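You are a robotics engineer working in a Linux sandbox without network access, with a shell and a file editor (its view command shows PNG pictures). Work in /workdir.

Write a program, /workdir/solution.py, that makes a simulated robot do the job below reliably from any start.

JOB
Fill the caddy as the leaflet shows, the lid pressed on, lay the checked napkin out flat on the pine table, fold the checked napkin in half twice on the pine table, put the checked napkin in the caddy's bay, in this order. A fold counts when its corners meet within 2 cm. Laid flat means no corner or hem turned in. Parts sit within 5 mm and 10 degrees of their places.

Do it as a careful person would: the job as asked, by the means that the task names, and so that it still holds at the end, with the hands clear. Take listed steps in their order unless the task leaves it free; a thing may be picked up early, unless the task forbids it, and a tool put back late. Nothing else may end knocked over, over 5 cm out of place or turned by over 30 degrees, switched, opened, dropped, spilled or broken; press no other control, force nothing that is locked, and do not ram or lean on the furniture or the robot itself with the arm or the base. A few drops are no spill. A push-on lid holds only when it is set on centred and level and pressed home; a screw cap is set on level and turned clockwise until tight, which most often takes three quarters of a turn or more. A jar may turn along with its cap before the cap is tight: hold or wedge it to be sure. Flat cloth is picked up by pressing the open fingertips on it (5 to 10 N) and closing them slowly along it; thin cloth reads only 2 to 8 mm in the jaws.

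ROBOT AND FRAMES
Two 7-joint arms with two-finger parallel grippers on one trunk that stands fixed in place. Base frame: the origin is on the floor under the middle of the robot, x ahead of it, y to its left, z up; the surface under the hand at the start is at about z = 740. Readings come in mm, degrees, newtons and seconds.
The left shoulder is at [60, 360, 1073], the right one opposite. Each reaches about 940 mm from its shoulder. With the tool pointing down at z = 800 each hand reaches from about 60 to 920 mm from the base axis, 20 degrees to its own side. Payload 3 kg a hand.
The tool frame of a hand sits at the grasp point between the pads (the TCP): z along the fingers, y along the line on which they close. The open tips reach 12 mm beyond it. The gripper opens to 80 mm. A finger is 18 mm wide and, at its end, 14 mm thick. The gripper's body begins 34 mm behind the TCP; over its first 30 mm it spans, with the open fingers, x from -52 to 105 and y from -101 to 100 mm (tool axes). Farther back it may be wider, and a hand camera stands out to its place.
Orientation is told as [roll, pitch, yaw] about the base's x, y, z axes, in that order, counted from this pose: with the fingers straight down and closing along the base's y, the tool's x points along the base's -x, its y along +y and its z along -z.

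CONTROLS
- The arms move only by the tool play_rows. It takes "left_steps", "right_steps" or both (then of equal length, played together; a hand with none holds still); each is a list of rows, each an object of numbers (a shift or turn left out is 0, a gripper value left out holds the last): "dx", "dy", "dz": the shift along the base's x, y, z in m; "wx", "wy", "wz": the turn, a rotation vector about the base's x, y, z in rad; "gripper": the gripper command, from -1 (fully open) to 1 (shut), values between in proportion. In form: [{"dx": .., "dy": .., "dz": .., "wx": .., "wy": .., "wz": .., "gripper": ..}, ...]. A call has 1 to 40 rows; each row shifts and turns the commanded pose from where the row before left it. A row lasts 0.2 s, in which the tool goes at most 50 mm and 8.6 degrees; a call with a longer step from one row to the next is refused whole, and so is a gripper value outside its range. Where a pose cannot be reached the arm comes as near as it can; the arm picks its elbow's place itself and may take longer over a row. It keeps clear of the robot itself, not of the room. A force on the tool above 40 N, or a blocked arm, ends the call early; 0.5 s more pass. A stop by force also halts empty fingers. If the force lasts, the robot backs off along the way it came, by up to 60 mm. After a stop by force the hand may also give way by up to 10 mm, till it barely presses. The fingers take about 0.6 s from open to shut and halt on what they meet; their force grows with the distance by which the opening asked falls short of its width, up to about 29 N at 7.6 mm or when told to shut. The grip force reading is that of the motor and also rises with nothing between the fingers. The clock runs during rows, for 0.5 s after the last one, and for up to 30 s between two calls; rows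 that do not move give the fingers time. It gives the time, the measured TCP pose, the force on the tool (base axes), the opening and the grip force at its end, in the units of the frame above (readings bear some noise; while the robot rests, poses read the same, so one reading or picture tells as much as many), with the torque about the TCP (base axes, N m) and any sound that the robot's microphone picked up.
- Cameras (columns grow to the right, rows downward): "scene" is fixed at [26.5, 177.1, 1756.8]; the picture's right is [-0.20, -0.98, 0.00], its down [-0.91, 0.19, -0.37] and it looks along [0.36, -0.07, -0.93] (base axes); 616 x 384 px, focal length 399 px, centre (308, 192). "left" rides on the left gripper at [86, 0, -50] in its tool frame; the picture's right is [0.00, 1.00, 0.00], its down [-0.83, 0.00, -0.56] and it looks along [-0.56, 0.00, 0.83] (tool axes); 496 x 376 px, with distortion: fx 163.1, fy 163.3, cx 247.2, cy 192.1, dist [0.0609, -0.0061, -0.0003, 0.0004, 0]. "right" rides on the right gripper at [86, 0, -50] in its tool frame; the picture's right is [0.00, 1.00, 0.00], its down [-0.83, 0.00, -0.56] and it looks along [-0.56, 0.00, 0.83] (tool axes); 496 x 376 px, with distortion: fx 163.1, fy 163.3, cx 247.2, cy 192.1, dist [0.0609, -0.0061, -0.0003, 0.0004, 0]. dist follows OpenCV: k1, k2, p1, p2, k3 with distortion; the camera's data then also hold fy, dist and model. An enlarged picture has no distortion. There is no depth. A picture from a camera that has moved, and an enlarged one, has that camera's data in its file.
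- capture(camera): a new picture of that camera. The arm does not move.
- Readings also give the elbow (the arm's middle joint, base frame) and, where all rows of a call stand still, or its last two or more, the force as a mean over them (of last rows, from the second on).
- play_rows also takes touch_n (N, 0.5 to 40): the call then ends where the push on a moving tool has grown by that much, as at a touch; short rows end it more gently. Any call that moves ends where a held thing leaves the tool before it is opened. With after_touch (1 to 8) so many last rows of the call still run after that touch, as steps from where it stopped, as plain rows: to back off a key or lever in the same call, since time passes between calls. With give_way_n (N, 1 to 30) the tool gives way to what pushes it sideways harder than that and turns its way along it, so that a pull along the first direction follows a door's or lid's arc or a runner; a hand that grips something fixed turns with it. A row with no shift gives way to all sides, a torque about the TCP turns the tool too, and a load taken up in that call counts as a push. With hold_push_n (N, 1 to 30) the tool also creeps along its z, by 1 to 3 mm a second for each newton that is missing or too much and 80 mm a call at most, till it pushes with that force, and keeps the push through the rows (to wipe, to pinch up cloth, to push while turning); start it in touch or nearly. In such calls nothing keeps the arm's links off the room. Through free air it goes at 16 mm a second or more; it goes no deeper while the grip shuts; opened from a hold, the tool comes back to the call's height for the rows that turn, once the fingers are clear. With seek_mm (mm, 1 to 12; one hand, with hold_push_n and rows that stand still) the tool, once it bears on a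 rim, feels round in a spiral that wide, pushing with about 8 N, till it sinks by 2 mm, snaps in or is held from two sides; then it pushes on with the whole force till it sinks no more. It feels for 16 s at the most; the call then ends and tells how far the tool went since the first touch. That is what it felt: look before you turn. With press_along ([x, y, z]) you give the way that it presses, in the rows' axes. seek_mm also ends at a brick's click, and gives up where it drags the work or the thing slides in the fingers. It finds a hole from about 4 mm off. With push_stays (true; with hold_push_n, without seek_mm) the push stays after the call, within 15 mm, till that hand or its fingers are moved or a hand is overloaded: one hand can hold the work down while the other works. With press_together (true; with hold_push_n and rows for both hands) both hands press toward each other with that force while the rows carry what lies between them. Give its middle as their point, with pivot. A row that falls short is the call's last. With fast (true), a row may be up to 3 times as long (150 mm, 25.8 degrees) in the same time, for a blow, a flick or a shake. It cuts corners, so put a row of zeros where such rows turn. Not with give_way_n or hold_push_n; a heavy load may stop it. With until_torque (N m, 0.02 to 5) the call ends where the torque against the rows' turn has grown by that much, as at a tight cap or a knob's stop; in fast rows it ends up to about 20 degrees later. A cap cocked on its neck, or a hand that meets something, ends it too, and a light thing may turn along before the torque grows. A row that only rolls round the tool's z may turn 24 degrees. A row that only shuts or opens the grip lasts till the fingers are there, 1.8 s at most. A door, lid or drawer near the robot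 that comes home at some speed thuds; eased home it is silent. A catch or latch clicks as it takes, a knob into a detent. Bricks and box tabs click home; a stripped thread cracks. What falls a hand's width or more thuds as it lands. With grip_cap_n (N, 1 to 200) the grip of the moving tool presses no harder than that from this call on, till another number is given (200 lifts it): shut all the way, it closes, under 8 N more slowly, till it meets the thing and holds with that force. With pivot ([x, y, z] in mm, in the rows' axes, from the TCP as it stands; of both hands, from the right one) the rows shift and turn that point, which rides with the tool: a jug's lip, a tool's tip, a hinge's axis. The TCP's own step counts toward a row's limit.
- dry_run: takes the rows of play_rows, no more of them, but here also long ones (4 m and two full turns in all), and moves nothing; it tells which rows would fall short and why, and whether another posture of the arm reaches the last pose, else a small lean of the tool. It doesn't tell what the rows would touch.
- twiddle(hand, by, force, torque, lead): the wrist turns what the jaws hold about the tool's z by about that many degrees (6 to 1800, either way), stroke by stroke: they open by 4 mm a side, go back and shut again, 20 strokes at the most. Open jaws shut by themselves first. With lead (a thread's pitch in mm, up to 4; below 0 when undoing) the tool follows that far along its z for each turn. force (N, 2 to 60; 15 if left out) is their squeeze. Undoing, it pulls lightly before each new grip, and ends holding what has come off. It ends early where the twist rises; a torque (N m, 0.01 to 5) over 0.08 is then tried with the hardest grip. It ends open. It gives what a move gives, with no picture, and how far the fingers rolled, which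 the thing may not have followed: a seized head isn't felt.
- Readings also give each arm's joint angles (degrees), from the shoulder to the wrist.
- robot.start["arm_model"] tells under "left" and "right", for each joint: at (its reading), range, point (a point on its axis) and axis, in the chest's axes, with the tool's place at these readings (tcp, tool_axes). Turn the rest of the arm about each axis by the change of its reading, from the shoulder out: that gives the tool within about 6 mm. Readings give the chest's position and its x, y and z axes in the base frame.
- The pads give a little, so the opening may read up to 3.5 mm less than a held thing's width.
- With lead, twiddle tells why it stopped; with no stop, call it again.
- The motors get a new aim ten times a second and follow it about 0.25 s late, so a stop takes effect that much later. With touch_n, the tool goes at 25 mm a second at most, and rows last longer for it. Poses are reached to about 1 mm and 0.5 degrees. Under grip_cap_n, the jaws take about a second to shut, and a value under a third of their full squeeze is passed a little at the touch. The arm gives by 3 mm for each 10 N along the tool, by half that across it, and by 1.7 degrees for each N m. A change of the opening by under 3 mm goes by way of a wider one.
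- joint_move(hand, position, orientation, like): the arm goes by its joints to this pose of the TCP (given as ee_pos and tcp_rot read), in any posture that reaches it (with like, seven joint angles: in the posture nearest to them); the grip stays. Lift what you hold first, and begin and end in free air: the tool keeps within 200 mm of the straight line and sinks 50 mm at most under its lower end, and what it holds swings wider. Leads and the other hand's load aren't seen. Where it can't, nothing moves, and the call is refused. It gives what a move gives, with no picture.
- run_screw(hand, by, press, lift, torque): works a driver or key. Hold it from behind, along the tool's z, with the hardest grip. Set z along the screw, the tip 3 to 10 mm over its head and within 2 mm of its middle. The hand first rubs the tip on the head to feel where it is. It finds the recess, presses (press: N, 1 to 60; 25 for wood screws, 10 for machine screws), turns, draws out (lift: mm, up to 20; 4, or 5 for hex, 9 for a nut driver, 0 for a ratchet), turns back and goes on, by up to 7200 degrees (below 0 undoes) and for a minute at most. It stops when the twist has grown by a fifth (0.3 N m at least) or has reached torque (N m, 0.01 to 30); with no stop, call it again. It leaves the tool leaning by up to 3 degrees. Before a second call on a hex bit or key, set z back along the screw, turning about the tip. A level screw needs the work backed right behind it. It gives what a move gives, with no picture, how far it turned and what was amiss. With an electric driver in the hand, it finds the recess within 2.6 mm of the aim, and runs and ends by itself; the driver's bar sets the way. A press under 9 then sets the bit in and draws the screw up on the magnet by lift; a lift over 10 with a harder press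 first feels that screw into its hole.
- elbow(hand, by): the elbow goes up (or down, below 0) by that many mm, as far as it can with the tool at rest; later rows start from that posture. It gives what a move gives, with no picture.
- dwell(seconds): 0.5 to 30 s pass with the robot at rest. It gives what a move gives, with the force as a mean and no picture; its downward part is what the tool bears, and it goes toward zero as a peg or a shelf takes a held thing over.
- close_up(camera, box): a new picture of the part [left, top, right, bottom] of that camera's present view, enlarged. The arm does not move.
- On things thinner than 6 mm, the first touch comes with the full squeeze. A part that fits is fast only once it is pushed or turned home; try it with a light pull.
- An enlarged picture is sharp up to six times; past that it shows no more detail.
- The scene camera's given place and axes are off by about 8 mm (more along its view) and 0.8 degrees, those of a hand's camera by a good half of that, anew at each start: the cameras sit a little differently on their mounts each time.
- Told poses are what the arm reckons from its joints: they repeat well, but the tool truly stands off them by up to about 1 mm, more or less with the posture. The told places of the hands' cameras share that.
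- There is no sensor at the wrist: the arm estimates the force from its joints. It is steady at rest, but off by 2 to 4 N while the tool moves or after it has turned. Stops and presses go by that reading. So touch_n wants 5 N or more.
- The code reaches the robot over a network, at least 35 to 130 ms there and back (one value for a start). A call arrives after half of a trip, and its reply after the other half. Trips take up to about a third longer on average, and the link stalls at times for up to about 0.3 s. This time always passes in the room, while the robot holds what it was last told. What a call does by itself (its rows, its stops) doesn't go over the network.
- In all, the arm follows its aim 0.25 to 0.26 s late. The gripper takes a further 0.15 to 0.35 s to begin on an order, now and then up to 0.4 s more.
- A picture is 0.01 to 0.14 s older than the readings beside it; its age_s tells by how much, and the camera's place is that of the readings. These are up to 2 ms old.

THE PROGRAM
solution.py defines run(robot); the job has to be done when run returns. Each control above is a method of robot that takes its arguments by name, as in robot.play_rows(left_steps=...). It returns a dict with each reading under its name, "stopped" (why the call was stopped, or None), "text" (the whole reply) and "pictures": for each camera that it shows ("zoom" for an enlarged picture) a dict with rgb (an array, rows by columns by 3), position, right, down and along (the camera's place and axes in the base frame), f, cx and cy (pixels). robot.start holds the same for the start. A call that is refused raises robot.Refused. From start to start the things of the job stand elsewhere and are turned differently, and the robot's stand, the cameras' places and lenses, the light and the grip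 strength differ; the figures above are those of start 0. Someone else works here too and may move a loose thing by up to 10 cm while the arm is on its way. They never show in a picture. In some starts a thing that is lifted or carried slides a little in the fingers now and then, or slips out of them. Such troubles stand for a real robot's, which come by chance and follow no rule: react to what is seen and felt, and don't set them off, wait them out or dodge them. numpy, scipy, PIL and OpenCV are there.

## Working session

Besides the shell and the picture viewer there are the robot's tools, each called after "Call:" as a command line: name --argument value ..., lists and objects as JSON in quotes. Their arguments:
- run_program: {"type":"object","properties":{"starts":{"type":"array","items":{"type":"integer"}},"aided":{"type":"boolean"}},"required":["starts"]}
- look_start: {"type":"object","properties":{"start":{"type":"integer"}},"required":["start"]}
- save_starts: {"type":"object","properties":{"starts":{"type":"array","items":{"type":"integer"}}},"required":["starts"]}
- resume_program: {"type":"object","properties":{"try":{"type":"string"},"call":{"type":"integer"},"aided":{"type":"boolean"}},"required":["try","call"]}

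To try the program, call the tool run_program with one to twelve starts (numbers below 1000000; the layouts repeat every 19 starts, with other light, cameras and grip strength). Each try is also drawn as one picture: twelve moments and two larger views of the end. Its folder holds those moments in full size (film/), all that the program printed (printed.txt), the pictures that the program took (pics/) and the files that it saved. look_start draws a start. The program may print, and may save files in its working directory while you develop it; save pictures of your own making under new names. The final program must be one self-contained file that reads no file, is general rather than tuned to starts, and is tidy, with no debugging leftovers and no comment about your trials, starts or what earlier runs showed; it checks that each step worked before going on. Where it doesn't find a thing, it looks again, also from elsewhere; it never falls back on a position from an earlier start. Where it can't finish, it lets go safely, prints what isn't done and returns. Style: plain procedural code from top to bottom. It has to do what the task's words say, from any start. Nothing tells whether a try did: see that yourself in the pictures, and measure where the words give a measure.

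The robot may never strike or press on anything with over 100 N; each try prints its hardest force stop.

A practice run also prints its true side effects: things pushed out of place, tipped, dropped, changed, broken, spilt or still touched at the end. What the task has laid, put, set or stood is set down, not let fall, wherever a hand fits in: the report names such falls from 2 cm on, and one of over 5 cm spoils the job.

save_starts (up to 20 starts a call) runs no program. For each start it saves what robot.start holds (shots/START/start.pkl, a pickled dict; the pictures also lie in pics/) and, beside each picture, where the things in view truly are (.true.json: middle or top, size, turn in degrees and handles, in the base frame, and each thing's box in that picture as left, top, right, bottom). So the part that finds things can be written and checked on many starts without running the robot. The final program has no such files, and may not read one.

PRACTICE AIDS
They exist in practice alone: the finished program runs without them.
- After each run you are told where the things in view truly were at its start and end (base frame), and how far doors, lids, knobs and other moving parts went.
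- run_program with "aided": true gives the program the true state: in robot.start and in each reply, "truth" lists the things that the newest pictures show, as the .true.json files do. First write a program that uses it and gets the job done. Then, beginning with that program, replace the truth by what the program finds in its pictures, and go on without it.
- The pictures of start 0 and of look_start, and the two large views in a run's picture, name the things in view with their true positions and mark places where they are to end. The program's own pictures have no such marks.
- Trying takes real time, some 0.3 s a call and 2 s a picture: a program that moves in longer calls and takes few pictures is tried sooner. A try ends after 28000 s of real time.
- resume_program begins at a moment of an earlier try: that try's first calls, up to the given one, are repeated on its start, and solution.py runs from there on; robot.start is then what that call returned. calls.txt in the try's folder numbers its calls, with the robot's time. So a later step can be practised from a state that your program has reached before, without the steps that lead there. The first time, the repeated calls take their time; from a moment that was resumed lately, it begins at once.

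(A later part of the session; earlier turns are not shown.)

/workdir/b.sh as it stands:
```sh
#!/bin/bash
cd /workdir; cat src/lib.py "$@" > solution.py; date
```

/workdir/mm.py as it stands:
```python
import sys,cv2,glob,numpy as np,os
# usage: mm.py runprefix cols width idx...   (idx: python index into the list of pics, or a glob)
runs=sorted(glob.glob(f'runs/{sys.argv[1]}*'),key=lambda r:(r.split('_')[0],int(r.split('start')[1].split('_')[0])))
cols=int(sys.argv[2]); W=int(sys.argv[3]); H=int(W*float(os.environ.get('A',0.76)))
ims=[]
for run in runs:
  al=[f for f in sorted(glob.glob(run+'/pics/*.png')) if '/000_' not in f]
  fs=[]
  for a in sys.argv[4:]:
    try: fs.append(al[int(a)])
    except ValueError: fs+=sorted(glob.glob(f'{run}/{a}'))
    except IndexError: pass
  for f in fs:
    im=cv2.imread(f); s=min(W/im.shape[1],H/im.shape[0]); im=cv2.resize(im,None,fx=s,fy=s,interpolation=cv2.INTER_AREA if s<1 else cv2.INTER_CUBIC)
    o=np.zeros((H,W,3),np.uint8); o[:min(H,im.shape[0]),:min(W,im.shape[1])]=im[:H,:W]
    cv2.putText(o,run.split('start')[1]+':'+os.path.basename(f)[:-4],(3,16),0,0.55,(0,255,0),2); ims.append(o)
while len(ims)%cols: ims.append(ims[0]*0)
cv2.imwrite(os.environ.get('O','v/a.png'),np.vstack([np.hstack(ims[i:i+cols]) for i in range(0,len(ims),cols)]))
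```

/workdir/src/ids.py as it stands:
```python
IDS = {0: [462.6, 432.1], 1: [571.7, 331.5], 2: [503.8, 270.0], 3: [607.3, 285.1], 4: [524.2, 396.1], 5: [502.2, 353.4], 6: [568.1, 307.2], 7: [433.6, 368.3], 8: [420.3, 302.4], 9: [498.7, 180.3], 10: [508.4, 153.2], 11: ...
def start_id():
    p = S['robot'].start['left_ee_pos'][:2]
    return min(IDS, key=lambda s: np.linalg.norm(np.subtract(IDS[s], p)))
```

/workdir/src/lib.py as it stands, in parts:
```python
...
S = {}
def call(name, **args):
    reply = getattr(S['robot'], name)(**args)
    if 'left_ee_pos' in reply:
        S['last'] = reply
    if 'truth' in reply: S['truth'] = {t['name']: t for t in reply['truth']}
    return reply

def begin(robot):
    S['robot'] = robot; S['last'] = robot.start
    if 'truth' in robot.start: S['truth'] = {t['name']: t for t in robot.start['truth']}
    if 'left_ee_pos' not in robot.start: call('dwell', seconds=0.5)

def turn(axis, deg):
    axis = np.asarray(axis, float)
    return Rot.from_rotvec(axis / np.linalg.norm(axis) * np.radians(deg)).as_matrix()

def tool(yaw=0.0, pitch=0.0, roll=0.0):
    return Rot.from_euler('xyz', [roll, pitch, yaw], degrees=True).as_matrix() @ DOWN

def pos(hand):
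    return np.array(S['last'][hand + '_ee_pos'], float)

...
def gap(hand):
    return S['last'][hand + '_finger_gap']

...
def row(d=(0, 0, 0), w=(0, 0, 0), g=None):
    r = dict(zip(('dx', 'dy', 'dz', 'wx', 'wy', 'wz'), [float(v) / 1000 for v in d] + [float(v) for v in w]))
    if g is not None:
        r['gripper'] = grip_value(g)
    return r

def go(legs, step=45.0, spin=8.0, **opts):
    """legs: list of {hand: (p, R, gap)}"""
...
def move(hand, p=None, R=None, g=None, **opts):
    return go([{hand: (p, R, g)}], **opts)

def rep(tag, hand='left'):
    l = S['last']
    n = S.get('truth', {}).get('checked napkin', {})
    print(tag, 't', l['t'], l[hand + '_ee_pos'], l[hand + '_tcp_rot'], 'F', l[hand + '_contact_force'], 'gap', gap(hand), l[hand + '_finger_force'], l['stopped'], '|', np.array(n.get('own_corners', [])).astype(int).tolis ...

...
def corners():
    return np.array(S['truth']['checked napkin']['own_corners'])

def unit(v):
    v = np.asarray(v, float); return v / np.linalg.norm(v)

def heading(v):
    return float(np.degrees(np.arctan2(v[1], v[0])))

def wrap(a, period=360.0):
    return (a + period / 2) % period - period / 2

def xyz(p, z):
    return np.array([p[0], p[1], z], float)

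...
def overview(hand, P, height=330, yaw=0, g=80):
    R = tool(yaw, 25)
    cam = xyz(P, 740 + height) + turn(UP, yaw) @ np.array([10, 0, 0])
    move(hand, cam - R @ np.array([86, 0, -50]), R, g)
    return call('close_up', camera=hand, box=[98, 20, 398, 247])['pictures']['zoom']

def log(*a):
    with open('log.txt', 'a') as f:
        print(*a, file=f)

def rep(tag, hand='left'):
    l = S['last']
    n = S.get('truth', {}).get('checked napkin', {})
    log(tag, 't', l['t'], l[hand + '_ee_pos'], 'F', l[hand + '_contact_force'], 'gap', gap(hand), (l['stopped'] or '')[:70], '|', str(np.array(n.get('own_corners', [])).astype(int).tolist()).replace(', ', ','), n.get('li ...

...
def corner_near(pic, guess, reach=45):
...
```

```bash
cd /workdir; for s in 1 4 5 6 7 8 10 12 14 15 16 18; do echo == $s; cat runs/006_start$s/log.txt | sed 's/|.*\],\[/| [/'; done; python3 mm.py 006 6 300 1 2 3
```

```text
== 1
('d', 25, 44, 0, 0)
yaw 18.85233793331024
down t 4.8 [451.9, 318.8, 753.8] F [-1.1, 0.3, 5.4] gap 44.2  | [450,322,741]] 0.33 790.0
shut t 13.6 [452.1, 318.9, 753.9] F [-0.8, 0.3, 6.4] gap 1.4  | [451,319,740]] 0.34 792.0
lift t 15.6 [457.9, 300.1, 851.7] F [1.5, -0.1, -2.7] gap 1.4  | [457,300,838]] 0.32 846.0
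back t 17.5 [444.3, 341.8, 758.0] F [1.4, 0.4, 0.3] gap 1.4  | [443,342,745]] 0.37 793.0
rel t 19.8 [444.4, 341.8, 817.9] F [0.9, -0.3, 0.1] gap 29.4  | [440,349,741]] 0.37 793.0
== 4
('h', 18, 36, 10, 0)
yaw -28.096153722200683
down t 5.3 [478.0, 413.5, 753.5] F [-1.0, -1.9, 8.5] gap 36.4  | [469,419,741]] 0.36 794.0
shut t 9.2 [478.2, 413.5, 753.4] F [-0.4, -2.0, 7.5] gap 0.0  | [475,428,740]] 0.36 794.0
lift t 11.0 [483.5, 394.8, 851.8] F [-0.5, -0.8, 0.8] gap 0.0  | [480,431,741]] 0.37 795.0
back t 13.6 [469.8, 437.9, 757.6] F [-1.1, -0.4, 0.4] gap 0.0  | [480,431,741]] 0.37 795.0
rel t 15.7 [469.6, 437.9, 817.1] F [-0.1, -0.2, -0.6] gap 29.9  | [480,431,741]] 0.37 795.0
== 5
('h', 18, 30, 10, 1)
yaw 1.0198499450278007
down t 6.6 [441.5, 325.4, 753.1] F [-0.8, 0.8, 7.6] gap 30.0  | [431,330,743]] 0.37 789.0
shut t 8.8 [441.8, 311.5, 753.2] F [-0.8, 3.1, 9.0] gap 0.0  | [439,311,741]] 0.37 789.0
lift t 11.3 [455.7, 297.0, 851.9] F [-1.4, 0.6, -0.9] gap 0.0  | [437,320,747]] 0.38 789.0
back t 13.2 [423.9, 329.0, 757.4] F [-0.4, -0.5, 0.6] gap 0.0  | [438,320,746]] 0.38 789.0
rel t 15.3 [423.8, 329.2, 816.4] F [-0.8, 0.3, 1.3] gap 30.0  | [437,320,747]] 0.38 789.0
== 6
('d', 35, 54, 0, 0)
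yaw 28.062235098327648
down t 4.4 [464.9, 315.5, 753.5] F [-1.8, 2.0, 6.3] gap 53.6  | [460,323,744]] 0.32 793.0
shut t 10.8 [464.1, 316.1, 753.6] F [-6.5, 0.1, 18.9] gap 2.2  | [463,317,748]] 0.35 793.0
lift t 12.7 [472.7, 298.2, 850.8] F [-0.6, 0.4, -2.1] gap 2.2  | [472,299,845]] 0.34 846.0
back t 14.8 [452.5, 338.5, 757.7] F [-2.0, -0.3, -0.2] gap 2.2  | [451,339,752]] 0.4 791.0
rel t 16.9 [453.0, 339.0, 818.0] F [-1.1, 1.2, -2.8] gap 29.9  | [442,356,748]] 0.41 791.0
== 7
('h', 25, 36, 10, 1)
yaw -14.025451486626864
down t 4.7 [450.9, 399.0, 753.4] F [-6.7, 0.0, 21.7] gap 36.1  | [442,408,741]] 0.32 798.0
shut t 7.0 [447.6, 382.3, 753.6] F [-0.7, 1.3, 7.5] gap 1.5  | [441,389,740]] 0.33 795.0
lift t 8.8 [457.3, 364.8, 851.2] F [-0.8, -0.3, 0.8] gap 1.5  | [455,379,838]] 0.31 845.0
back t 10.6 [434.8, 404.1, 758.5] F [-1.9, -0.4, 3.1] gap 1.5  | [435,425,745]] 0.36 795.0
rel t 12.7 [434.4, 404.7, 817.3] F [-0.8, 0.8, 0.6] gap 30.4  | [427,424,743]] 0.37 795.0
== 8
('d', 18, 36, 0, 0)
yaw 28.571633173189966
down t 5.1 [453.8, 372.9, 753.4] F [-1.3, 0.1, 2.0] gap 35.4  | [454,372,741]] 0.35 792.0
shut t 9.3 [454.2, 372.9, 753.3] F [-4.3, -1.0, 18.4] gap 1.8  | [454,373,740]] 0.37 792.0
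lift t 11.2 [462.8, 355.2, 852.0] F [-1.5, 0.4, -1.6] gap 1.8  | [463,355,839]] 0.36 846.0
back t 13.1 [442.5, 395.1, 757.5] F [0.0, -0.8, -1.1] gap 1.8  | [442,395,744]] 0.42 791.0
rel t 15.2 [442.1, 395.3, 816.5] F [-0.6, -0.2, -1.3] gap 29.7  | [439,399,741]] 0.42 790.0
== 10
('h', 25, 44, 10, 0)
yaw -14.379367278153111
down t 4.6 [450.8, 231.7, 753.6] F [0.0, 0.3, 0.7] gap 44.0  | [441,237,741]] 0.33 801.0
shut t 10.3 [450.9, 231.8, 753.7] F [2.1, -0.4, 2.8] gap 2.0  | [446,233,741]] 0.33 801.0
lift t 12.1 [460.7, 214.5, 851.1] F [2.0, 0.4, -0.6] gap 1.8  | [455,216,838]] 0.31 849.0
back t 13.9 [437.5, 252.9, 757.3] F [1.1, 1.7, -0.4] gap 1.8  | [432,254,744]] 0.37 800.0
rel t 16.0 [438.1, 252.7, 817.3] F [1.1, 0.8, 0.1] gap 29.8  | [433,266,741]] 0.38 800.0
== 12
('p', 22, 44, 15, 0)
yaw -77.96815660539045
down t 6.0 [539.1, 418.6, 753.7] F [-0.9, 1.0, 6.7] gap 44.1  | [535,434,743]] 0.32 792.0
shut t 10.0 [539.5, 418.6, 753.6] F [-1.5, 1.2, 6.2] gap 1.8  | [538,426,760]] 0.3 791.0
lift t 11.9 [542.3, 398.7, 851.2] F [-0.4, 1.8, -2.5] gap 1.8  | [541,406,857]] 0.29 857.0
back t 13.8 [534.8, 443.0, 757.6] F [0.2, 1.8, -0.2] gap 1.8  | [533,450,764]] 0.32 789.0
rel t 15.8 [534.5, 443.6, 817.1] F [-0.1, 1.8, -1.4] gap 30.0  | [536,464,747]] 0.34 789.0
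== 14
('p', 25, 50, 22, 0)
yaw -70.16060104095936
down t 6.1 [461.8, 386.3, 753.2] F [-6.5, 2.3, 14.1] gap 50.2  | [455,407,741]] 0.22 806.0
shut t 10.2 [461.5, 386.6, 753.2] F [-3.7, 1.4, 10.0] gap 2.0  | [457,400,759]] 0.21 808.0
lift t 12.7 [467.8, 367.9, 850.5] F [-0.9, 1.1, -0.8] gap 2.0  | [463,381,856]] 0.2 856.0
back t 14.6 [453.1, 409.7, 757.5] F [-1.4, -0.3, 0.4] gap 2.0  | [448,423,764]] 0.23 804.0
rel t 16.7 [453.1, 409.2, 816.7] F [-1.3, -1.3, -0.4] gap 30.0  | [440,433,748]] 0.24 805.0
== 15
('d', 35, 46, 0, 1)
yaw 28.478960339782077
down t 4.5 [400.1, 323.2, 753.0] F [-2.6, 1.8, 7.9] gap 45.8  | [393,334,741]] 0.34 790.0
shut t 7.1 [410.6, 303.6, 753.4] F [-0.4, 0.2, 1.3] gap 2.1  | [410,303,741]] 0.33 789.0
lift t 9.0 [420.0, 286.4, 851.6] F [-0.8, 0.1, -0.4] gap 2.1  | [419,286,839]] 0.31 849.0
back t 10.9 [399.0, 324.6, 757.3] F [0.3, 0.5, 0.6] gap 2.1  | [398,324,744]] 0.37 792.0
rel t 13.1 [398.6, 324.6, 817.2] F [-1.0, -0.1, -0.8] gap 30.0  | [384,335,741]] 0.37 791.0
== 16
('d', 25, 36, 0, 1)
yaw 22.190321071647404
down t 4.5 [462.9, 278.1, 753.7] F [-4.0, 2.3, 6.7] gap 36.0  | [459,284,741]] 0.32 794.0
shut t 6.8 [469.7, 261.8, 753.7] F [-2.3, 2.1, 5.2] gap 1.7  | [469,262,740]] 0.31 794.0
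lift t 8.6 [476.5, 243.0, 851.8] F [-2.2, -0.6, -1.1] gap 1.7  | [476,243,839]] 0.3 847.0
back t 10.4 [460.5, 284.5, 758.1] F [0.6, -0.3, -1.5] gap 1.7  | [460,285,745]] 0.34 796.0
rel t 12.5 [460.2, 284.8, 817.2] F [-2.3, -0.3, -1.6] gap 29.6  | [456,290,741]] 0.34 796.0
== 18
('h', 12, 24, 10, 1)
yaw -5.345989742343164
down t 4.5 [420.0, 282.2, 753.4] F [0.3, 2.7, 8.3] gap 23.5  | [409,283,741]] 0.35 788.0
shut t 6.5 [418.9, 270.5, 753.7] F [0.9, 1.0, 4.9] gap 0.0  | [409,279,740]] 0.35 788.0
lift t 8.5 [431.2, 254.2, 852.2] F [0.5, 1.3, 0.4] gap 0.0  | [410,283,741]] 0.35 788.0
back t 10.4 [403.0, 290.6, 756.4] F [0.7, 0.6, 1.0] gap 0.0  | [410,283,741]] 0.35 788.0
rel t 12.8 [403.2, 290.1, 816.9] F [-0.5, 0.8, 0.8] gap 29.9  | [410,283,741]] 0.35 788.0
```

View /workdir/v/a.png

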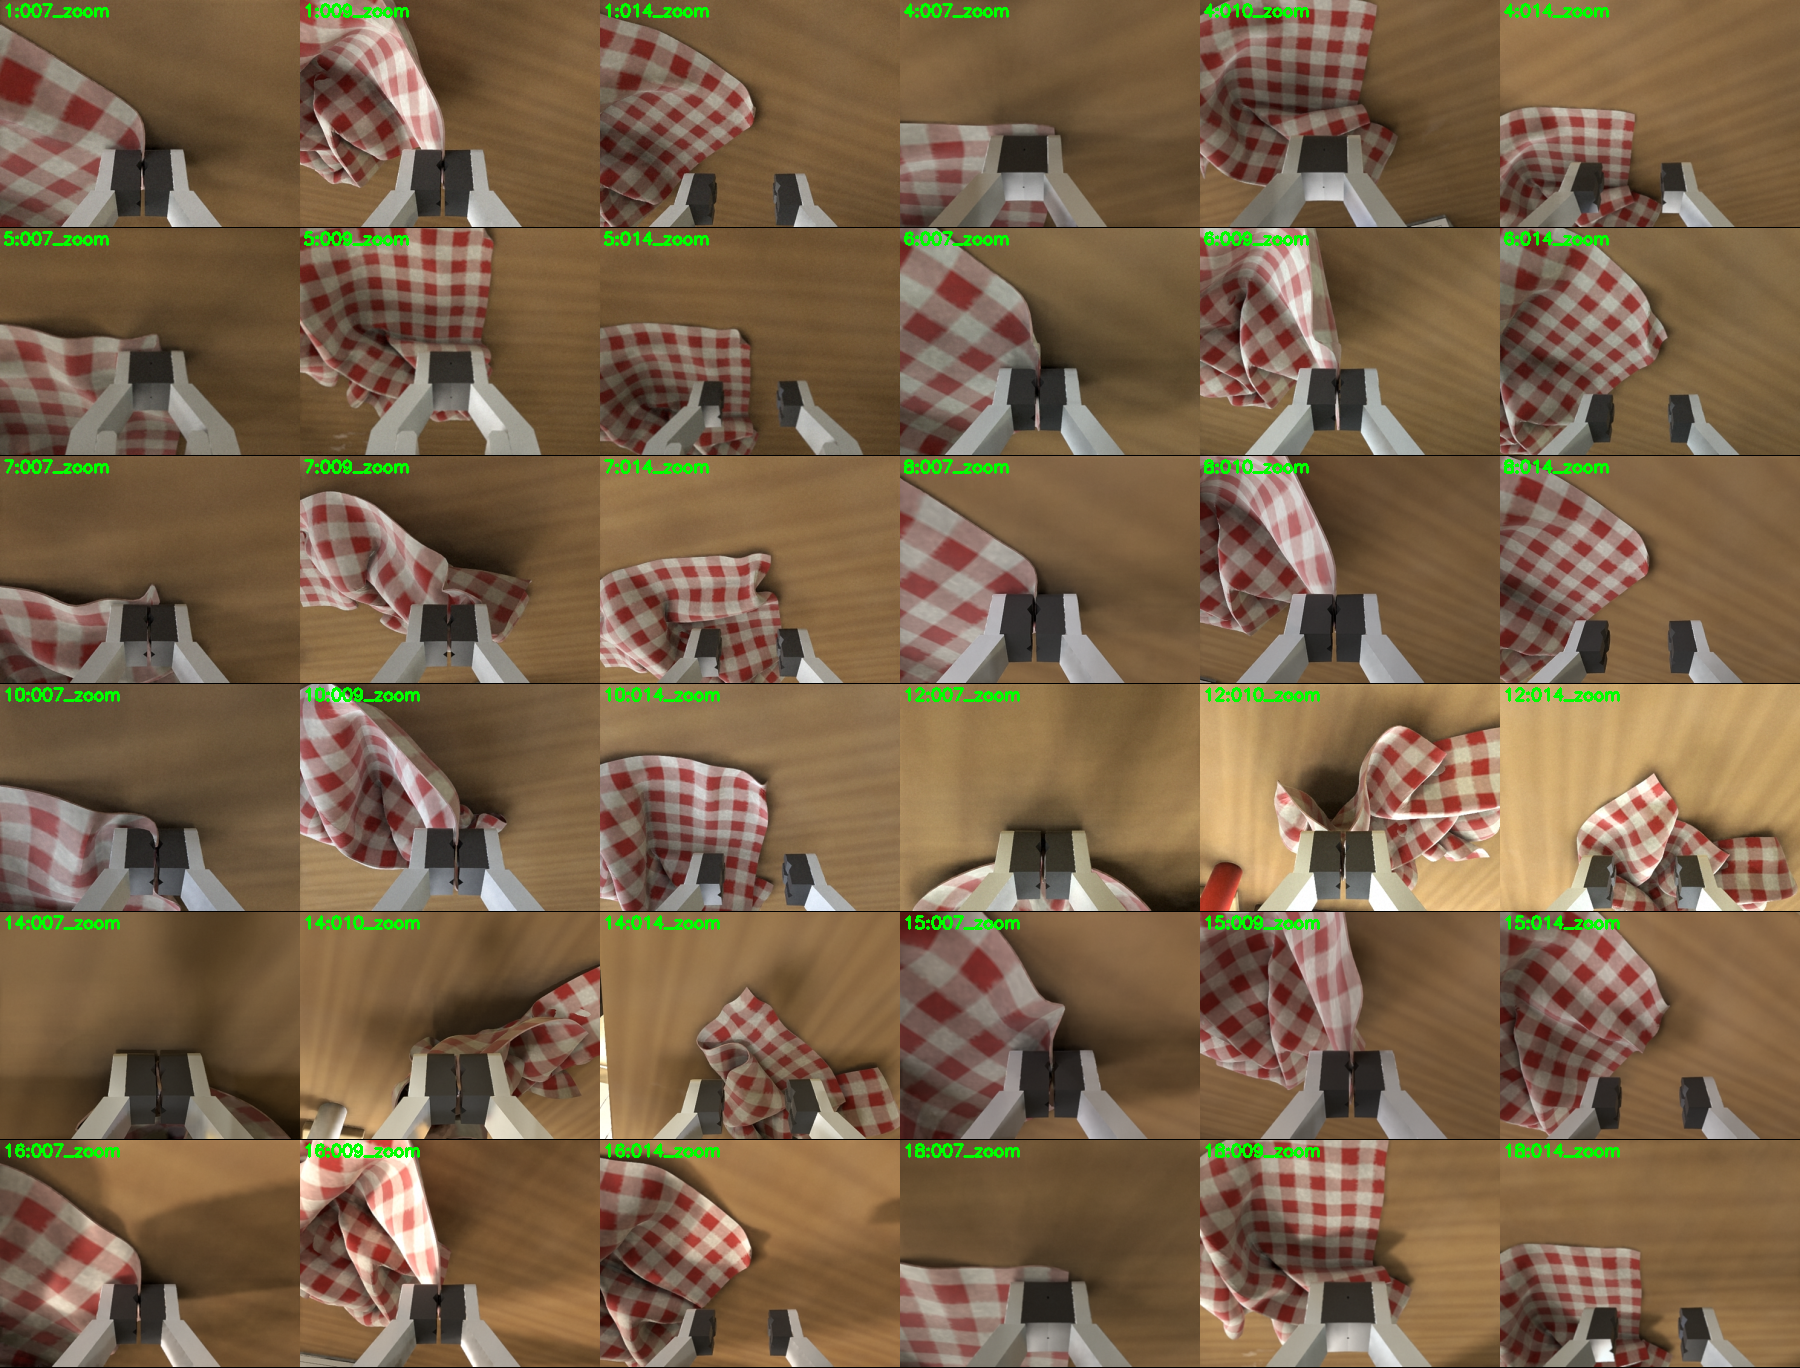

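```bash
cd /workdir
cat > src/e5.py <<'E'
H = ('left', 'right')
def nip(grips, face=22, g0=36):
    """grips {hand: (corner, inward, R)}"""
    at = {h: c + a * (face - g0 / 2) for h, (c, a, R) in grips.items()}
    go([{h: (xyz(at[h], 810), grips[h][2], g0) for h in grips}, {h: (xyz(at[h], 760),) for h in grips}])
    go([{h: (xyz(at[h], 751.3),) for h in grips}], step=4)
    n = int(g0 // 6)
    call('play_rows', **{h + '_steps': [row(xyz(grips[h][1] * g0 / 2 / n, 0), g=g) for g in np.linspace(g0, 0, n + 1)[1:]] + [row()] * 3 for h in grips})
    for h in grips: rep('nip ' + h, h)
    return all(gap(h) > 0.5 for h in grips)

def along(a, near):
    return tool(wrap(heading(a) + 90 - near, 180) + near)

def look(c, h=340):
    move('right', [450, -150, 1000], tool(0))
    pic = overview('left', c, h); rep('look')
    return pic

def run(robot):
    begin(robot)
    mid = np.array(S['truth']['checked napkin']['centre']); T = np.array(S['truth']['pine table']['top'])
    pic = overview('left', mid, 250)
    C = corners()[:, :2]
    _, e1, e2 = corner_near(pic, C[3]); a3 = unit(e1 + e2)
    _, e1, e2 = corner_near(pic, C[2], 28); a2 = unit(e1 + e2)
    log(heading(a3), heading(a2))
    go([{'left': (xyz(C[3], 900), along(a3, 45)), 'right': (xyz(C[2], 900), along(a2, -15))}])
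    if not nip({'left': (C[3], a3, along(a3, 45)), 'right': (C[2], a2, along(a2, -15))}): return
    x0, y0 = T[0] - 390 + 40, T[1] - 50
    cy = y0 + 160
    go([{h: (pos(h) + [0, 0, 100],) for h in H}], step=30)
    tip = turn([0, 1, 0], -25)
    def both(x, z, w, t=np.eye(3)): return {'left': ([x, cy + w, z], t @ tool(45)), 'right': ([x, cy - w, z], t @ tool(-45))}
    go([both(x0 + 230, 1090, 135, tip)], step=30); rep('up')
    call('play_rows', left_steps=[row([0, 2, 0])] * 16, right_steps=[row([0, -2, 0])] * 16, touch_n=5); rep('taut'); rep('taut', 'right')
    w = (pos('left')[1] - pos('right')[1]) / 2 - 2
    call('capture', camera='scene')
    go([both(x0 + 330, 1075, w, tip), both(x0 + 200, 900, w, tip), both(x0 + 80, 790, w), both(x0 + 8, 756, w)], step=25); rep('laid'); rep('laid', 'right')
    go([{h: (None, None, 24) for h in H}])
    go([{h: (pos(h) + [0, 0, 100],) for h in H}], step=30); rep('rel')
    look([x0 + 160, cy])
    call('dwell', seconds=5); rep('waited')
    call('close_up', camera='left', box=[98, 20, 398, 247])
E
./b.sh src/ids.py src/e5.py
```

```text
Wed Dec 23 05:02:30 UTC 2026
```

Call:
run_program --starts '[1,8,15,16,18,9]' --aided true

```text
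start 1: the program ran to its end; ended at 11 s after 6 calls; force stops 0; side effects: napkin is still touched; picture: runs/007_start1/film.png
truly, at the start (base frame, mm): supper caddy middle [545.0, -141.0, 755.0], turned -90.0 degrees; chili shaker middle [321.0, 58.0, 772.0], turned 103.0 degrees; salt shaker middle [382.0, -105.0, 784.0], turned 91.0 degrees; pepper shaker middle [314.0, -112.0, 772.0], turned -141.0 degrees; butter pot middle [313.0, -287.0, 766.0], turned 71.0 degrees; butter pot lid middle [403.0, -339.0, 753.0], turned -16.0 degrees; checked napkin middle [534.0, 210.0, 755.0], its own corners [[571.0, 241.0, 741.0], [617.0, 161.0, 756.0], [542.0, 89.0, 741.0], [450.0, 322.0, 741.0]], 33% lying open; pine table top [695.0, 150.0, 740.0], turned 90.0 degrees; caddy's bay top [545.0, -105.0, 746.0], turned 90.0 degrees; shaker board middle [369.0, -111.0, 746.0], turned -92.0 degrees; caddy leaflet middle [917.0, 127.0, 873.0], turned -91.0 degrees
truly, at the end (base frame, mm): supper caddy middle [545.0, -141.0, 755.0], turned -90.0 degrees; chili shaker middle [321.0, 58.0, 772.0], turned 103.0 degrees; pepper shaker middle [314.0, -112.0, 772.0], turned -141.0 degrees; checked napkin middle [534.0, 210.0, 755.0], its own corners [[571.0, 241.0, 741.0], [617.0, 161.0, 756.0], [539.0, 102.0, 740.0], [458.0, 303.0, 740.0]], 32% lying open; pine table top [695.0, 150.0, 740.0], turned 90.0 degrees; caddy's bay top [545.0, -105.0, 746.0], turned 90.0 degrees; shaker board middle [369.0, -111.0, 746.0], turned -92.0 degrees; caddy leaflet middle [917.0, 127.0, 873.0], turned -91.0 degrees

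start 8: the program ran to its end; ended at 39 s after 18 calls; force stops 0; side effects: none; picture: runs/007_start8/film.png
truly, at the start (base frame, mm): supper caddy middle [545.0, -91.0, 755.0], turned -90.0 degrees; chili shaker middle [323.0, 92.0, 772.0], turned 6.0 degrees; salt shaker middle [316.0, -39.0, 772.0], turned -146.0 degrees; pepper shaker middle [397.0, -79.0, 784.0], turned 127.0 degrees; butter pot middle [403.0, -287.0, 761.0], turned 41.0 degrees; butter pot lid middle [394.0, -216.0, 765.0], turned -94.0 degrees; checked napkin middle [556.0, 272.0, 756.0], its own corners [[591.0, 307.0, 741.0], [641.0, 222.0, 767.0], [581.0, 155.0, 741.0], [453.0, 373.0, 741.0]], 35% lying open; pine table top [695.0, 200.0, 740.0], turned 90.0 degrees; caddy's bay top [545.0, -55.0, 746.0], turned 90.0 degrees; shaker board middle [370.0, -85.0, 746.0], turned -90.0 degrees; caddy leaflet middle [904.0, 130.0, 873.0], turned -93.0 degrees
truly, at the end (base frame, mm): supper caddy middle [545.0, -91.0, 755.0], turned -90.0 degrees; chili shaker middle [301.0, 93.0, 772.0], turned 6.0 degrees; salt shaker middle [316.0, -39.0, 772.0], turned -146.0 degrees; pepper shaker middle [397.0, -79.0, 784.0], turned 127.0 degrees; butter pot middle [403.0, -287.0, 761.0], turned 41.0 degrees; butter pot lid middle [394.0, -216.0, 765.0], turned -94.0 degrees; checked napkin middle [500.0, 317.0, 741.0], its own corners [[657.0, 478.0, 742.0], [627.0, 168.0, 741.0], [342.0, 155.0, 755.0], [346.0, 470.0, 741.0]], 96% lying open; pine table top [695.0, 200.0, 740.0], turned 90.0 degrees; caddy's bay top [545.0, -55.0, 746.0], turned 90.0 degrees; shaker board middle [370.0, -85.0, 746.0], turned -90.0 degrees; caddy leaflet middle [904.0, 130.0, 873.0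], turned -93.0 degrees

start 15: the program ran to its end; ended at 10 s after 6 calls; force stops 0; side effects: napkin is still touched; picture: runs/007_start15/film.png
truly, at the start (base frame, mm): supper caddy middle [595.0, -71.0, 755.0], turned 178.0 degrees; chili shaker middle [335.0, -74.0, 784.0], turned 99.0 degrees; salt shaker middle [389.0, -326.0, 772.0], turned -140.0 degrees; pepper shaker middle [323.0, -349.0, 772.0], turned -43.0 degrees; butter pot middle [373.0, 68.0, 761.0], turned 71.0 degrees; butter pot lid middle [525.0, -266.0, 753.0], turned -44.0 degrees; checked napkin middle [488.0, 237.0, 755.0], its own corners [[529.0, 264.0, 741.0], [577.0, 213.0, 757.0], [498.0, 108.0, 741.0], [393.0, 334.0, 741.0]], 34% lying open; pine table top [695.0, 150.0, 740.0], turned 90.0 degrees; caddy's bay top [631.0, -72.0, 746.0], turned -2.0 degrees; shaker board middle [370.0, -135.0, 746.0], turned -90.0 degrees; caddy leaflet middle [910.0, 131.0, 873.0], turned -80.0 degrees
truly, at the end (base frame, mm): supper caddy middle [595.0, -71.0, 755.0], turned 178.0 degrees; salt shaker middle [389.0, -326.0, 772.0], turned -140.0 degrees; pepper shaker middle [323.0, -349.0, 772.0], turned -43.0 degrees; butter pot middle [373.0, 68.0, 761.0], turned 71.0 degrees; butter pot lid middle [525.0, -266.0, 753.0], turned -44.0 degrees; checked napkin middle [488.0, 237.0, 754.0], its own corners [[529.0, 264.0, 741.0], [577.0, 213.0, 756.0], [487.0, 126.0, 740.0], [403.0, 315.0, 740.0]], 33% lying open; pine table top [695.0, 150.0, 740.0], turned 90.0 degrees; caddy's bay top [631.0, -72.0, 746.0], turned -2.0 degrees; shaker board middle [370.0, -135.0, 746.0], turned -90.0 degrees; caddy leaflet middle [910.0, 131.0, 873.0], turned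 -80.0 degrees

start 16: the program ran to its end; ended at 10 s after 6 calls; force stops 0; side effects: napkin is still touched; picture: runs/007_start16/film.png
truly, at the start (base frame, mm): supper caddy middle [545.0, -191.0, 755.0], turned -90.0 degrees; chili shaker middle [306.0, -211.0, 772.0], turned 152.0 degrees; salt shaker middle [320.0, 28.0, 772.0], turned -42.0 degrees; pepper shaker middle [382.0, 26.0, 772.0], turned 122.0 degrees; butter pot middle [386.0, -259.0, 773.0], turned 13.0 degrees; butter pot lid middle [372.0, -355.0, 765.0], turned -41.0 degrees; checked napkin middle [554.0, 180.0, 757.0], its own corners [[591.0, 217.0, 741.0], [641.0, 147.0, 762.0], [576.0, 68.0, 741.0], [459.0, 285.0, 741.0]], 32% lying open; pine table top [695.0, 100.0, 740.0], turned 90.0 degrees; caddy's bay top [545.0, -155.0, 746.0], turned 90.0 degrees; shaker board middle [362.0, -197.0, 746.0], turned -89.0 degrees; caddy leaflet middle [897.0, 65.0, 873.0], turned -86.0 degrees
truly, at the end (base frame, mm): supper caddy middle [545.0, -191.0, 755.0], turned -90.0 degrees; salt shaker middle [320.0, 28.0, 772.0], turned -42.0 degrees; pepper shaker middle [382.0, 26.0, 772.0], turned 122.0 degrees; checked napkin middle [554.0, 180.0, 755.0], its own corners [[591.0, 217.0, 741.0], [642.0, 148.0, 762.0], [566.0, 87.0, 740.0], [467.0, 265.0, 740.0]], 31% lying open; pine table top [695.0, 100.0, 740.0], turned 90.0 degrees; caddy's bay top [545.0, -155.0, 746.0], turned 90.0 degrees; caddy leaflet middle [897.0, 65.0, 873.0], turned -86.0 degrees; shaker board middle [362.0, -197.0, 746.0], turned -89.0 degrees

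start 18: the program ran to its end; ended at 10 s after 6 calls; force stops 0; side effects: napkin is still touched; picture: runs/007_start18/film.png
truly, at the start (base frame, mm): supper caddy middle [547.0, -158.0, 755.0], turned -91.0 degrees; chili shaker middle [380.0, -24.0, 784.0], turned 112.0 degrees; salt shaker middle [385.0, -95.0, 784.0], turned -131.0 degrees; pepper shaker middle [319.0, 21.0, 772.0], turned 175.0 degrees; butter pot middle [422.0, 58.0, 761.0], turned 67.0 degrees; butter pot lid middle [322.0, -300.0, 762.0], turned -145.0 degrees; checked napkin middle [532.0, 202.0, 755.0], its own corners [[568.0, 230.0, 741.0], [620.0, 172.0, 741.0], [549.0, 82.0, 741.0], [409.0, 283.0, 741.0]], 35% lying open; pine table top [695.0, 150.0, 740.0], turned 90.0 degrees; caddy's bay top [548.0, -122.0, 746.0], turned 89.0 degrees; shaker board middle [363.0, -147.0, 746.0], turned -93.0 degrees; caddy leaflet middle [889.0, 107.0, 873.0], turned -97.0 degrees
truly, at the end (base frame, mm): supper caddy middle [547.0, -158.0, 755.0], turned -91.0 degrees; chili shaker middle [380.0, -24.0, 784.0], turned 112.0 degrees; salt shaker middle [385.0, -95.0, 784.0], turned -131.0 degrees; pepper shaker middle [319.0, 21.0, 772.0], turned 175.0 degrees; butter pot middle [422.0, 58.0, 761.0], turned 67.0 degrees; checked napkin middle [532.0, 202.0, 754.0], its own corners [[568.0, 230.0, 741.0], [620.0, 172.0, 741.0], [546.0, 102.0, 740.0], [423.0, 267.0, 740.0]], 34% lying open; pine table top [695.0, 150.0, 740.0], turned 90.0 degrees; caddy's bay top [548.0, -122.0, 746.0], turned 89.0 degrees; shaker board middle [363.0, -147.0, 746.0], turned -93.0 degrees; caddy leaflet middle [889.0, 107.0, 873.0], turned -97.0 degrees

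start 9: the program ran to its end; ended at 40 s after 18 calls; force stops 0; side effects: none; picture: runs/007_start9/film.png
truly, at the start (base frame, mm): supper caddy middle [547.0, -180.0, 755.0], turned -89.0 degrees; chili shaker middle [340.0, -301.0, 784.0], turned -38.0 degrees; salt shaker middle [390.0, 18.0, 772.0], turned 2.0 degrees; pepper shaker middle [315.0, -132.0, 772.0], turned -142.0 degrees; butter pot middle [341.0, -221.0, 773.0], turned 76.0 degrees; butter pot lid middle [420.0, -393.0, 753.0], turned 169.0 degrees; checked napkin middle [467.0, 129.0, 755.0], its own corners [[508.0, 154.0, 741.0], [553.0, 84.0, 753.0], [498.0, 14.0, 741.0], [358.0, 227.0, 741.0]], 35% lying open; pine table top [695.0, 100.0, 740.0], turned 90.0 degrees; caddy's bay top [546.0, -144.0, 746.0], turned 91.0 degrees; caddy leaflet middle [865.0, 54.0, 873.0], turned -88.0 degrees; shaker board middle [370.0, -185.0, 746.0], turned -90.0 degrees
truly, at the end (base frame, mm): supper caddy middle [547.0, -180.0, 755.0], turned -89.0 degrees; chili shaker middle [340.0, -301.0, 784.0], turned -38.0 degrees; salt shaker middle [336.0, -3.0, 772.0], turned 41.0 degrees; pepper shaker middle [315.0, -132.0, 772.0], turned -142.0 degrees; butter pot middle [341.0, -221.0, 773.0], turned 76.0 degrees; butter pot lid middle [420.0, -393.0, 753.0], turned 169.0 degrees; checked napkin middle [532.0, 376.0, 749.0], its own corners [[615.0, 276.0, 741.0], [596.0, 283.0, 741.0], [619.0, 289.0, 741.0], [352.0, 371.0, 757.0]], 34% lying open; pine table top [695.0, 100.0, 740.0], turned 90.0 degrees; caddy's bay top [546.0, -144.0, 746.0], turned 91.0 degrees; shaker board middle [370.0, -185.0, 746.0], turned -90.0 degrees; caddy leaflet middle [865.0, 54.0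, 873.0], turned -88.0 degrees
```

```bash
cd /workdir; for d in runs/007*; do echo == $d; cut -c1-170 $d/log.txt | grep -v '^laid\|^rel'; done; python3 mm.py 007 3 560 -1
```

```text
== runs/007_start1
-71.12060007285082 106.53210096573909
nip left t 10.9 [457.9, 301.9, 753.7] F [-1.3, 1.3, 10.3] gap 1.6  | [[571,241,741],[617,161,756],[539,102,740],[458,303,740]] 0.32 789.0
nip right t 10.9 [535.2, 110.3, 753.8] F [1.4, -3.6, 5.2] gap 0.0  | [[571,241,741],[617,161,756],[539,102,740],[458,303,740]] 0.32 789.0
== runs/007_start15
-61.52103966021793 115.29177333205334
nip left t 10.2 [403.0, 314.8, 753.8] F [-0.5, 0.7, 1.9] gap 1.9  | [[529,264,741],[577,213,756],[488,126,740],[403,315,741]] 0.33 789.0
nip right t 10.2 [488.6, 127.7, 752.9] F [1.4, -2.7, 4.2] gap 0.0  | [[529,264,741],[577,213,756],[488,126,740],[403,315,741]] 0.33 789.0
== runs/007_start16
-67.8096789283526 113.37250965700325
nip left t 10.4 [467.1, 264.8, 753.8] F [-2.8, 3.3, 5.2] gap 1.7  | [[591,217,741],[642,148,762],[566,87,740],[467,265,740]] 0.31 791.0
nip right t 10.4 [567.8, 88.2, 753.3] F [0.7, -2.6, 5.3] gap 0.3  | [[591,217,741],[642,148,762],[566,87,740],[467,265,740]] 0.31 791.0
== runs/007_start18
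-50.24659328873723 107.95726913110879
nip left t 9.6 [423.0, 267.0, 753.4] F [-0.6, 1.5, 5.6] gap 1.7  | [[568,230,741],[620,172,741],[546,102,740],[423,267,740]] 0.34 789.0
nip right t 9.6 [543.1, 103.1, 753.5] F [3.6, -0.6, 7.0] gap 0.0  | [[568,230,741],[620,172,741],[546,102,740],[423,267,740]] 0.34 789.0
== runs/007_start8
-61.62565850946381 121.87328417178034
nip left t 10.8 [462.8, 354.7, 753.8] F [-0.6, 0.9, 4.8] gap 1.8  | [[591,307,741],[641,222,767],[569,173,742],[463,355,740]] 0.33 791.0
nip right t 10.8 [569.9, 173.5, 753.8] F [-1.3, -2.5, 4.7] gap 1.8  | [[591,307,741],[641,222,767],[569,173,742],[463,355,740]] 0.33 791.0
up t 15.1 [575.1, 444.8, 1090.2] F [-0.7, -0.4, -1.2] gap 1.8  | [[587,487,788],[578,171,766],[580,176,1079],[581,445,1078]] 0.16 1088.0
taut t 18.7 [575.7, 469.1, 1089.4] F [-0.4, -2.2, 0.6] gap 2.0 stopped in row 15 (right hand): the force on the tool changed by as mu | [[582,497,785],[599,190,755],[580,
taut t 18.7 [575.1, 150.1, 1090.8] F [0.8, 3.7, -0.4] gap 2.0 stopped in row 15 (right hand): the force on the tool changed by as mu | [[582,497,785],[599,190,755],[580,1
look t 33.0 [571.7, 309.5, 998.3] F [0.8, 0.0, 1.3] gap 79.6  | [[657,478,742],[627,168,741],[342,155,755],[346,470,741]] 0.96 755.0
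waited t 38.7 [571.9, 310.0, 998.2] F [1.1, -0.8, 1.7] gap 79.6  | [[657,478,742],[627,168,741],[342,155,755],[346,470,741]] 0.96 755.0
== runs/007_start9
-58.517199856974216 131.9626362389924
nip left t 9.3 [369.2, 208.0, 753.9] F [-0.1, 2.0, 1.8] gap 1.7  | [[508,154,741],[553,84,752],[486,25,740],[368,208,741]] 0.34 790.0
nip right t 9.3 [483.6, 30.0, 753.5] F [2.5, -0.8, 3.9] gap 0.8  | [[508,154,741],[553,84,752],[486,25,740],[368,208,741]] 0.34 790.0
up t 13.8 [576.1, 344.6, 1090.2] F [-0.2, 1.4, -0.8] gap 1.7  | [[734,366,825],[592,251,741],[535,372,786],[581,344,1078]] 0.17 1086.0
taut t 17.9 [575.9, 377.0, 1089.9] F [0.2, -1.7, -1.2] gap 1.7  | [[600,314,804],[599,275,741],[529,350,779],[581,377,1077]] 0.15 1086.0
taut t 17.9 [576.1, 43.6, 1089.5] F [-2.2, 1.1, -0.1] gap 0.6  | [[600,314,804],[599,275,741],[529,350,779],[581,377,1077]] 0.15 1086.0
look t 33.7 [571.7, 209.8, 998.7] F [-1.6, -2.1, 0.2] gap 80.1  | [[615,276,741],[596,283,741],[619,289,741],[352,371,757]] 0.34 785.0
waited t 39.5 [571.7, 210.0, 998.7] F [-1.4, -2.1, 1.1] gap 80.1  | [[615,276,741],[596,283,741],[619,289,741],[352,371,757]] 0.34 785.0
```

View /workdir/v/a.png

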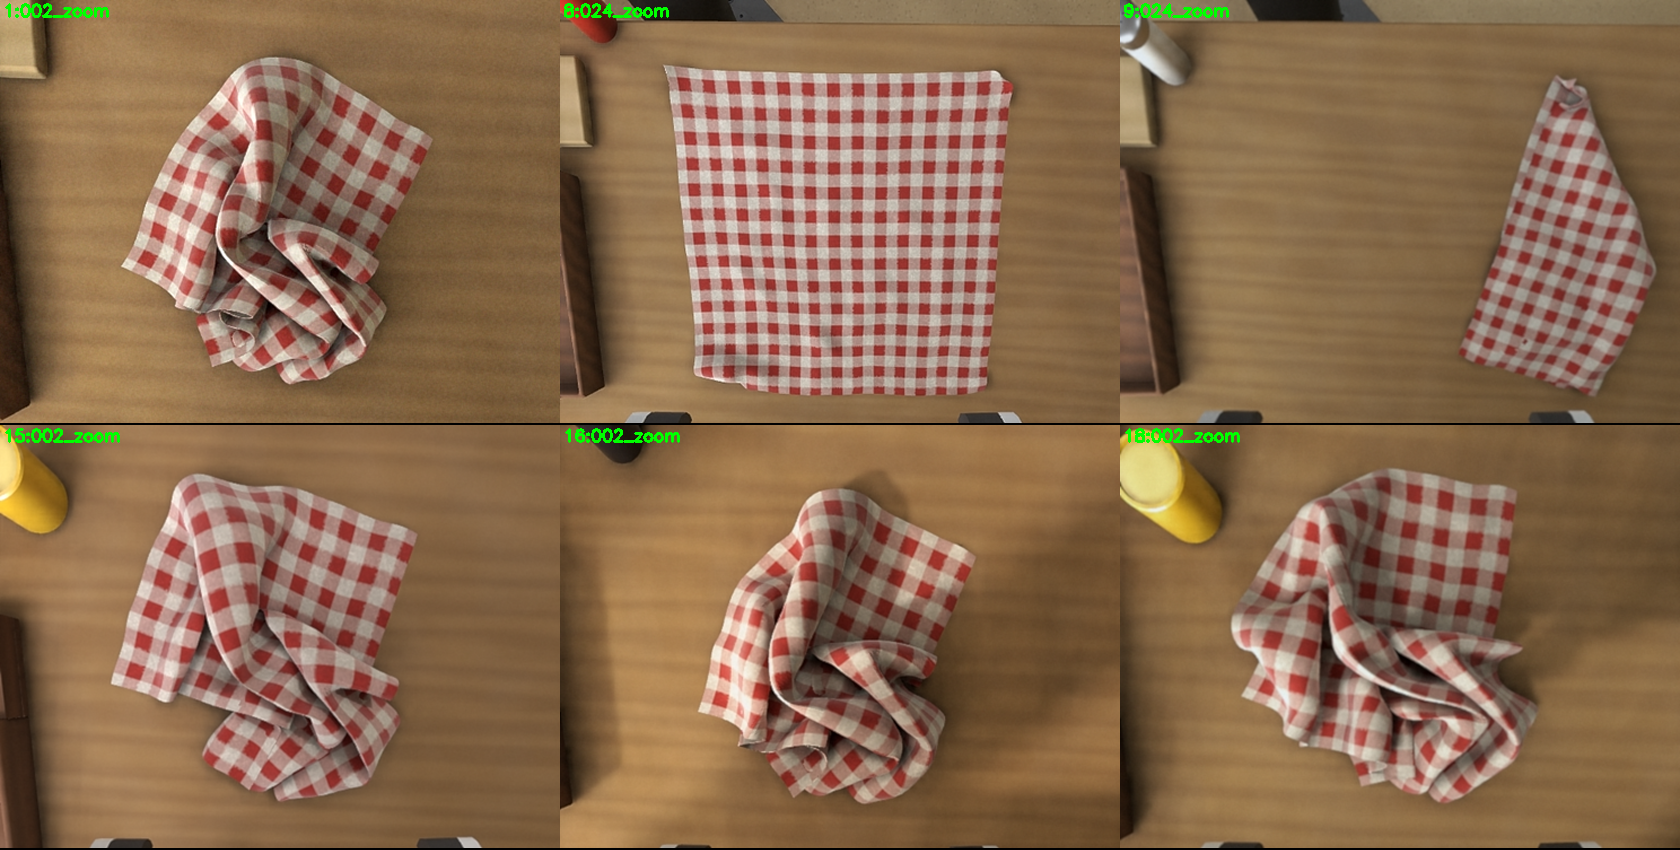

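```bash
cd /workdir; cat > src/e6.py <<'E'
VAR = {  # axis, face, opening, side, pin, z
 1: ('d', 22, 36, 0, 1, 751.3), 15: ('d', 30, 44, 0, 1, 751.3), 16: ('d', 22, 36, 0, 1, 749.5), 0: ('d', 38, 52, 0, 1, 751.3),
 2: ('h', 26, 40, 9, 1, 751.3), 4: ('h2', 26, 40, 9, 1, 751.3), 5: ('d', 22, 36, 0, 0, 751.3), 7: ('d', 30, 44, 0, 0, 751.3),
 17: ('p', 20, 40, 12, 0, 751.3), 13: ('d', 14, 28, 0, 1, 751.3)}
def run(robot):
    begin(robot)
    kind, face, g0, side, pin, z = VAR[start_id()]
    log(VAR[start_id()])
    mid = np.array(S['truth']['checked napkin']['centre'])
    pic = overview('left', mid, 250)
    c, e1, e2 = corner_near(pic, corners()[2], 28); c = corners()[2][:2]
    u = unit(e1 + e2)
    if kind == 'd': a, b = u, np.array([-u[1], u[0]])
    if kind == 'h': a, b = e1, e2
    if kind == 'h2': a, b = e2, e1
    if kind == 'p': a, b = np.array([u[1], -u[0]]), u
    p = c + a * (face - g0 / 2) + b * side
    yaw = wrap(heading(a) + 90, 180)
    R = tool(yaw)
    go([{'left': (xyz(p, 850), R, g0)}, {'left': (xyz(p, 760), R)}])
    move('left', xyz(p, z), step=4); rep('down')
    box = [190, 190, 310, 281]
    call('close_up', camera='left', box=box)
    n = int(g0 // 6)
    d = xyz(a * (g0 / 2 / n if pin else 0.02), 0)
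    rows = [row(d, g=g) for g in np.linspace(g0, 0, n + 1)[1:]] + [row()] * 3
    call('play_rows', left_steps=rows[:n - 2]); call('close_up', camera='left', box=box)
    call('play_rows', left_steps=rows[n - 2:]); rep('shut')
    call('close_up', camera='left', box=box)
    p = pos('left')
    move('left', p + xyz(u * 10, 50), step=20); rep('lift')
    move('left', p + xyz(-u * 15, 3), step=20)
    move('left', g=24); move('left', pos('left') + [0, 0, 40]); rep('rel')
    call('close_up', camera='left', box=[160, 120, 340, 256])
E
./b.sh src/ids.py src/e6.py
```

```text
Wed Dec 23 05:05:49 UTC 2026
```

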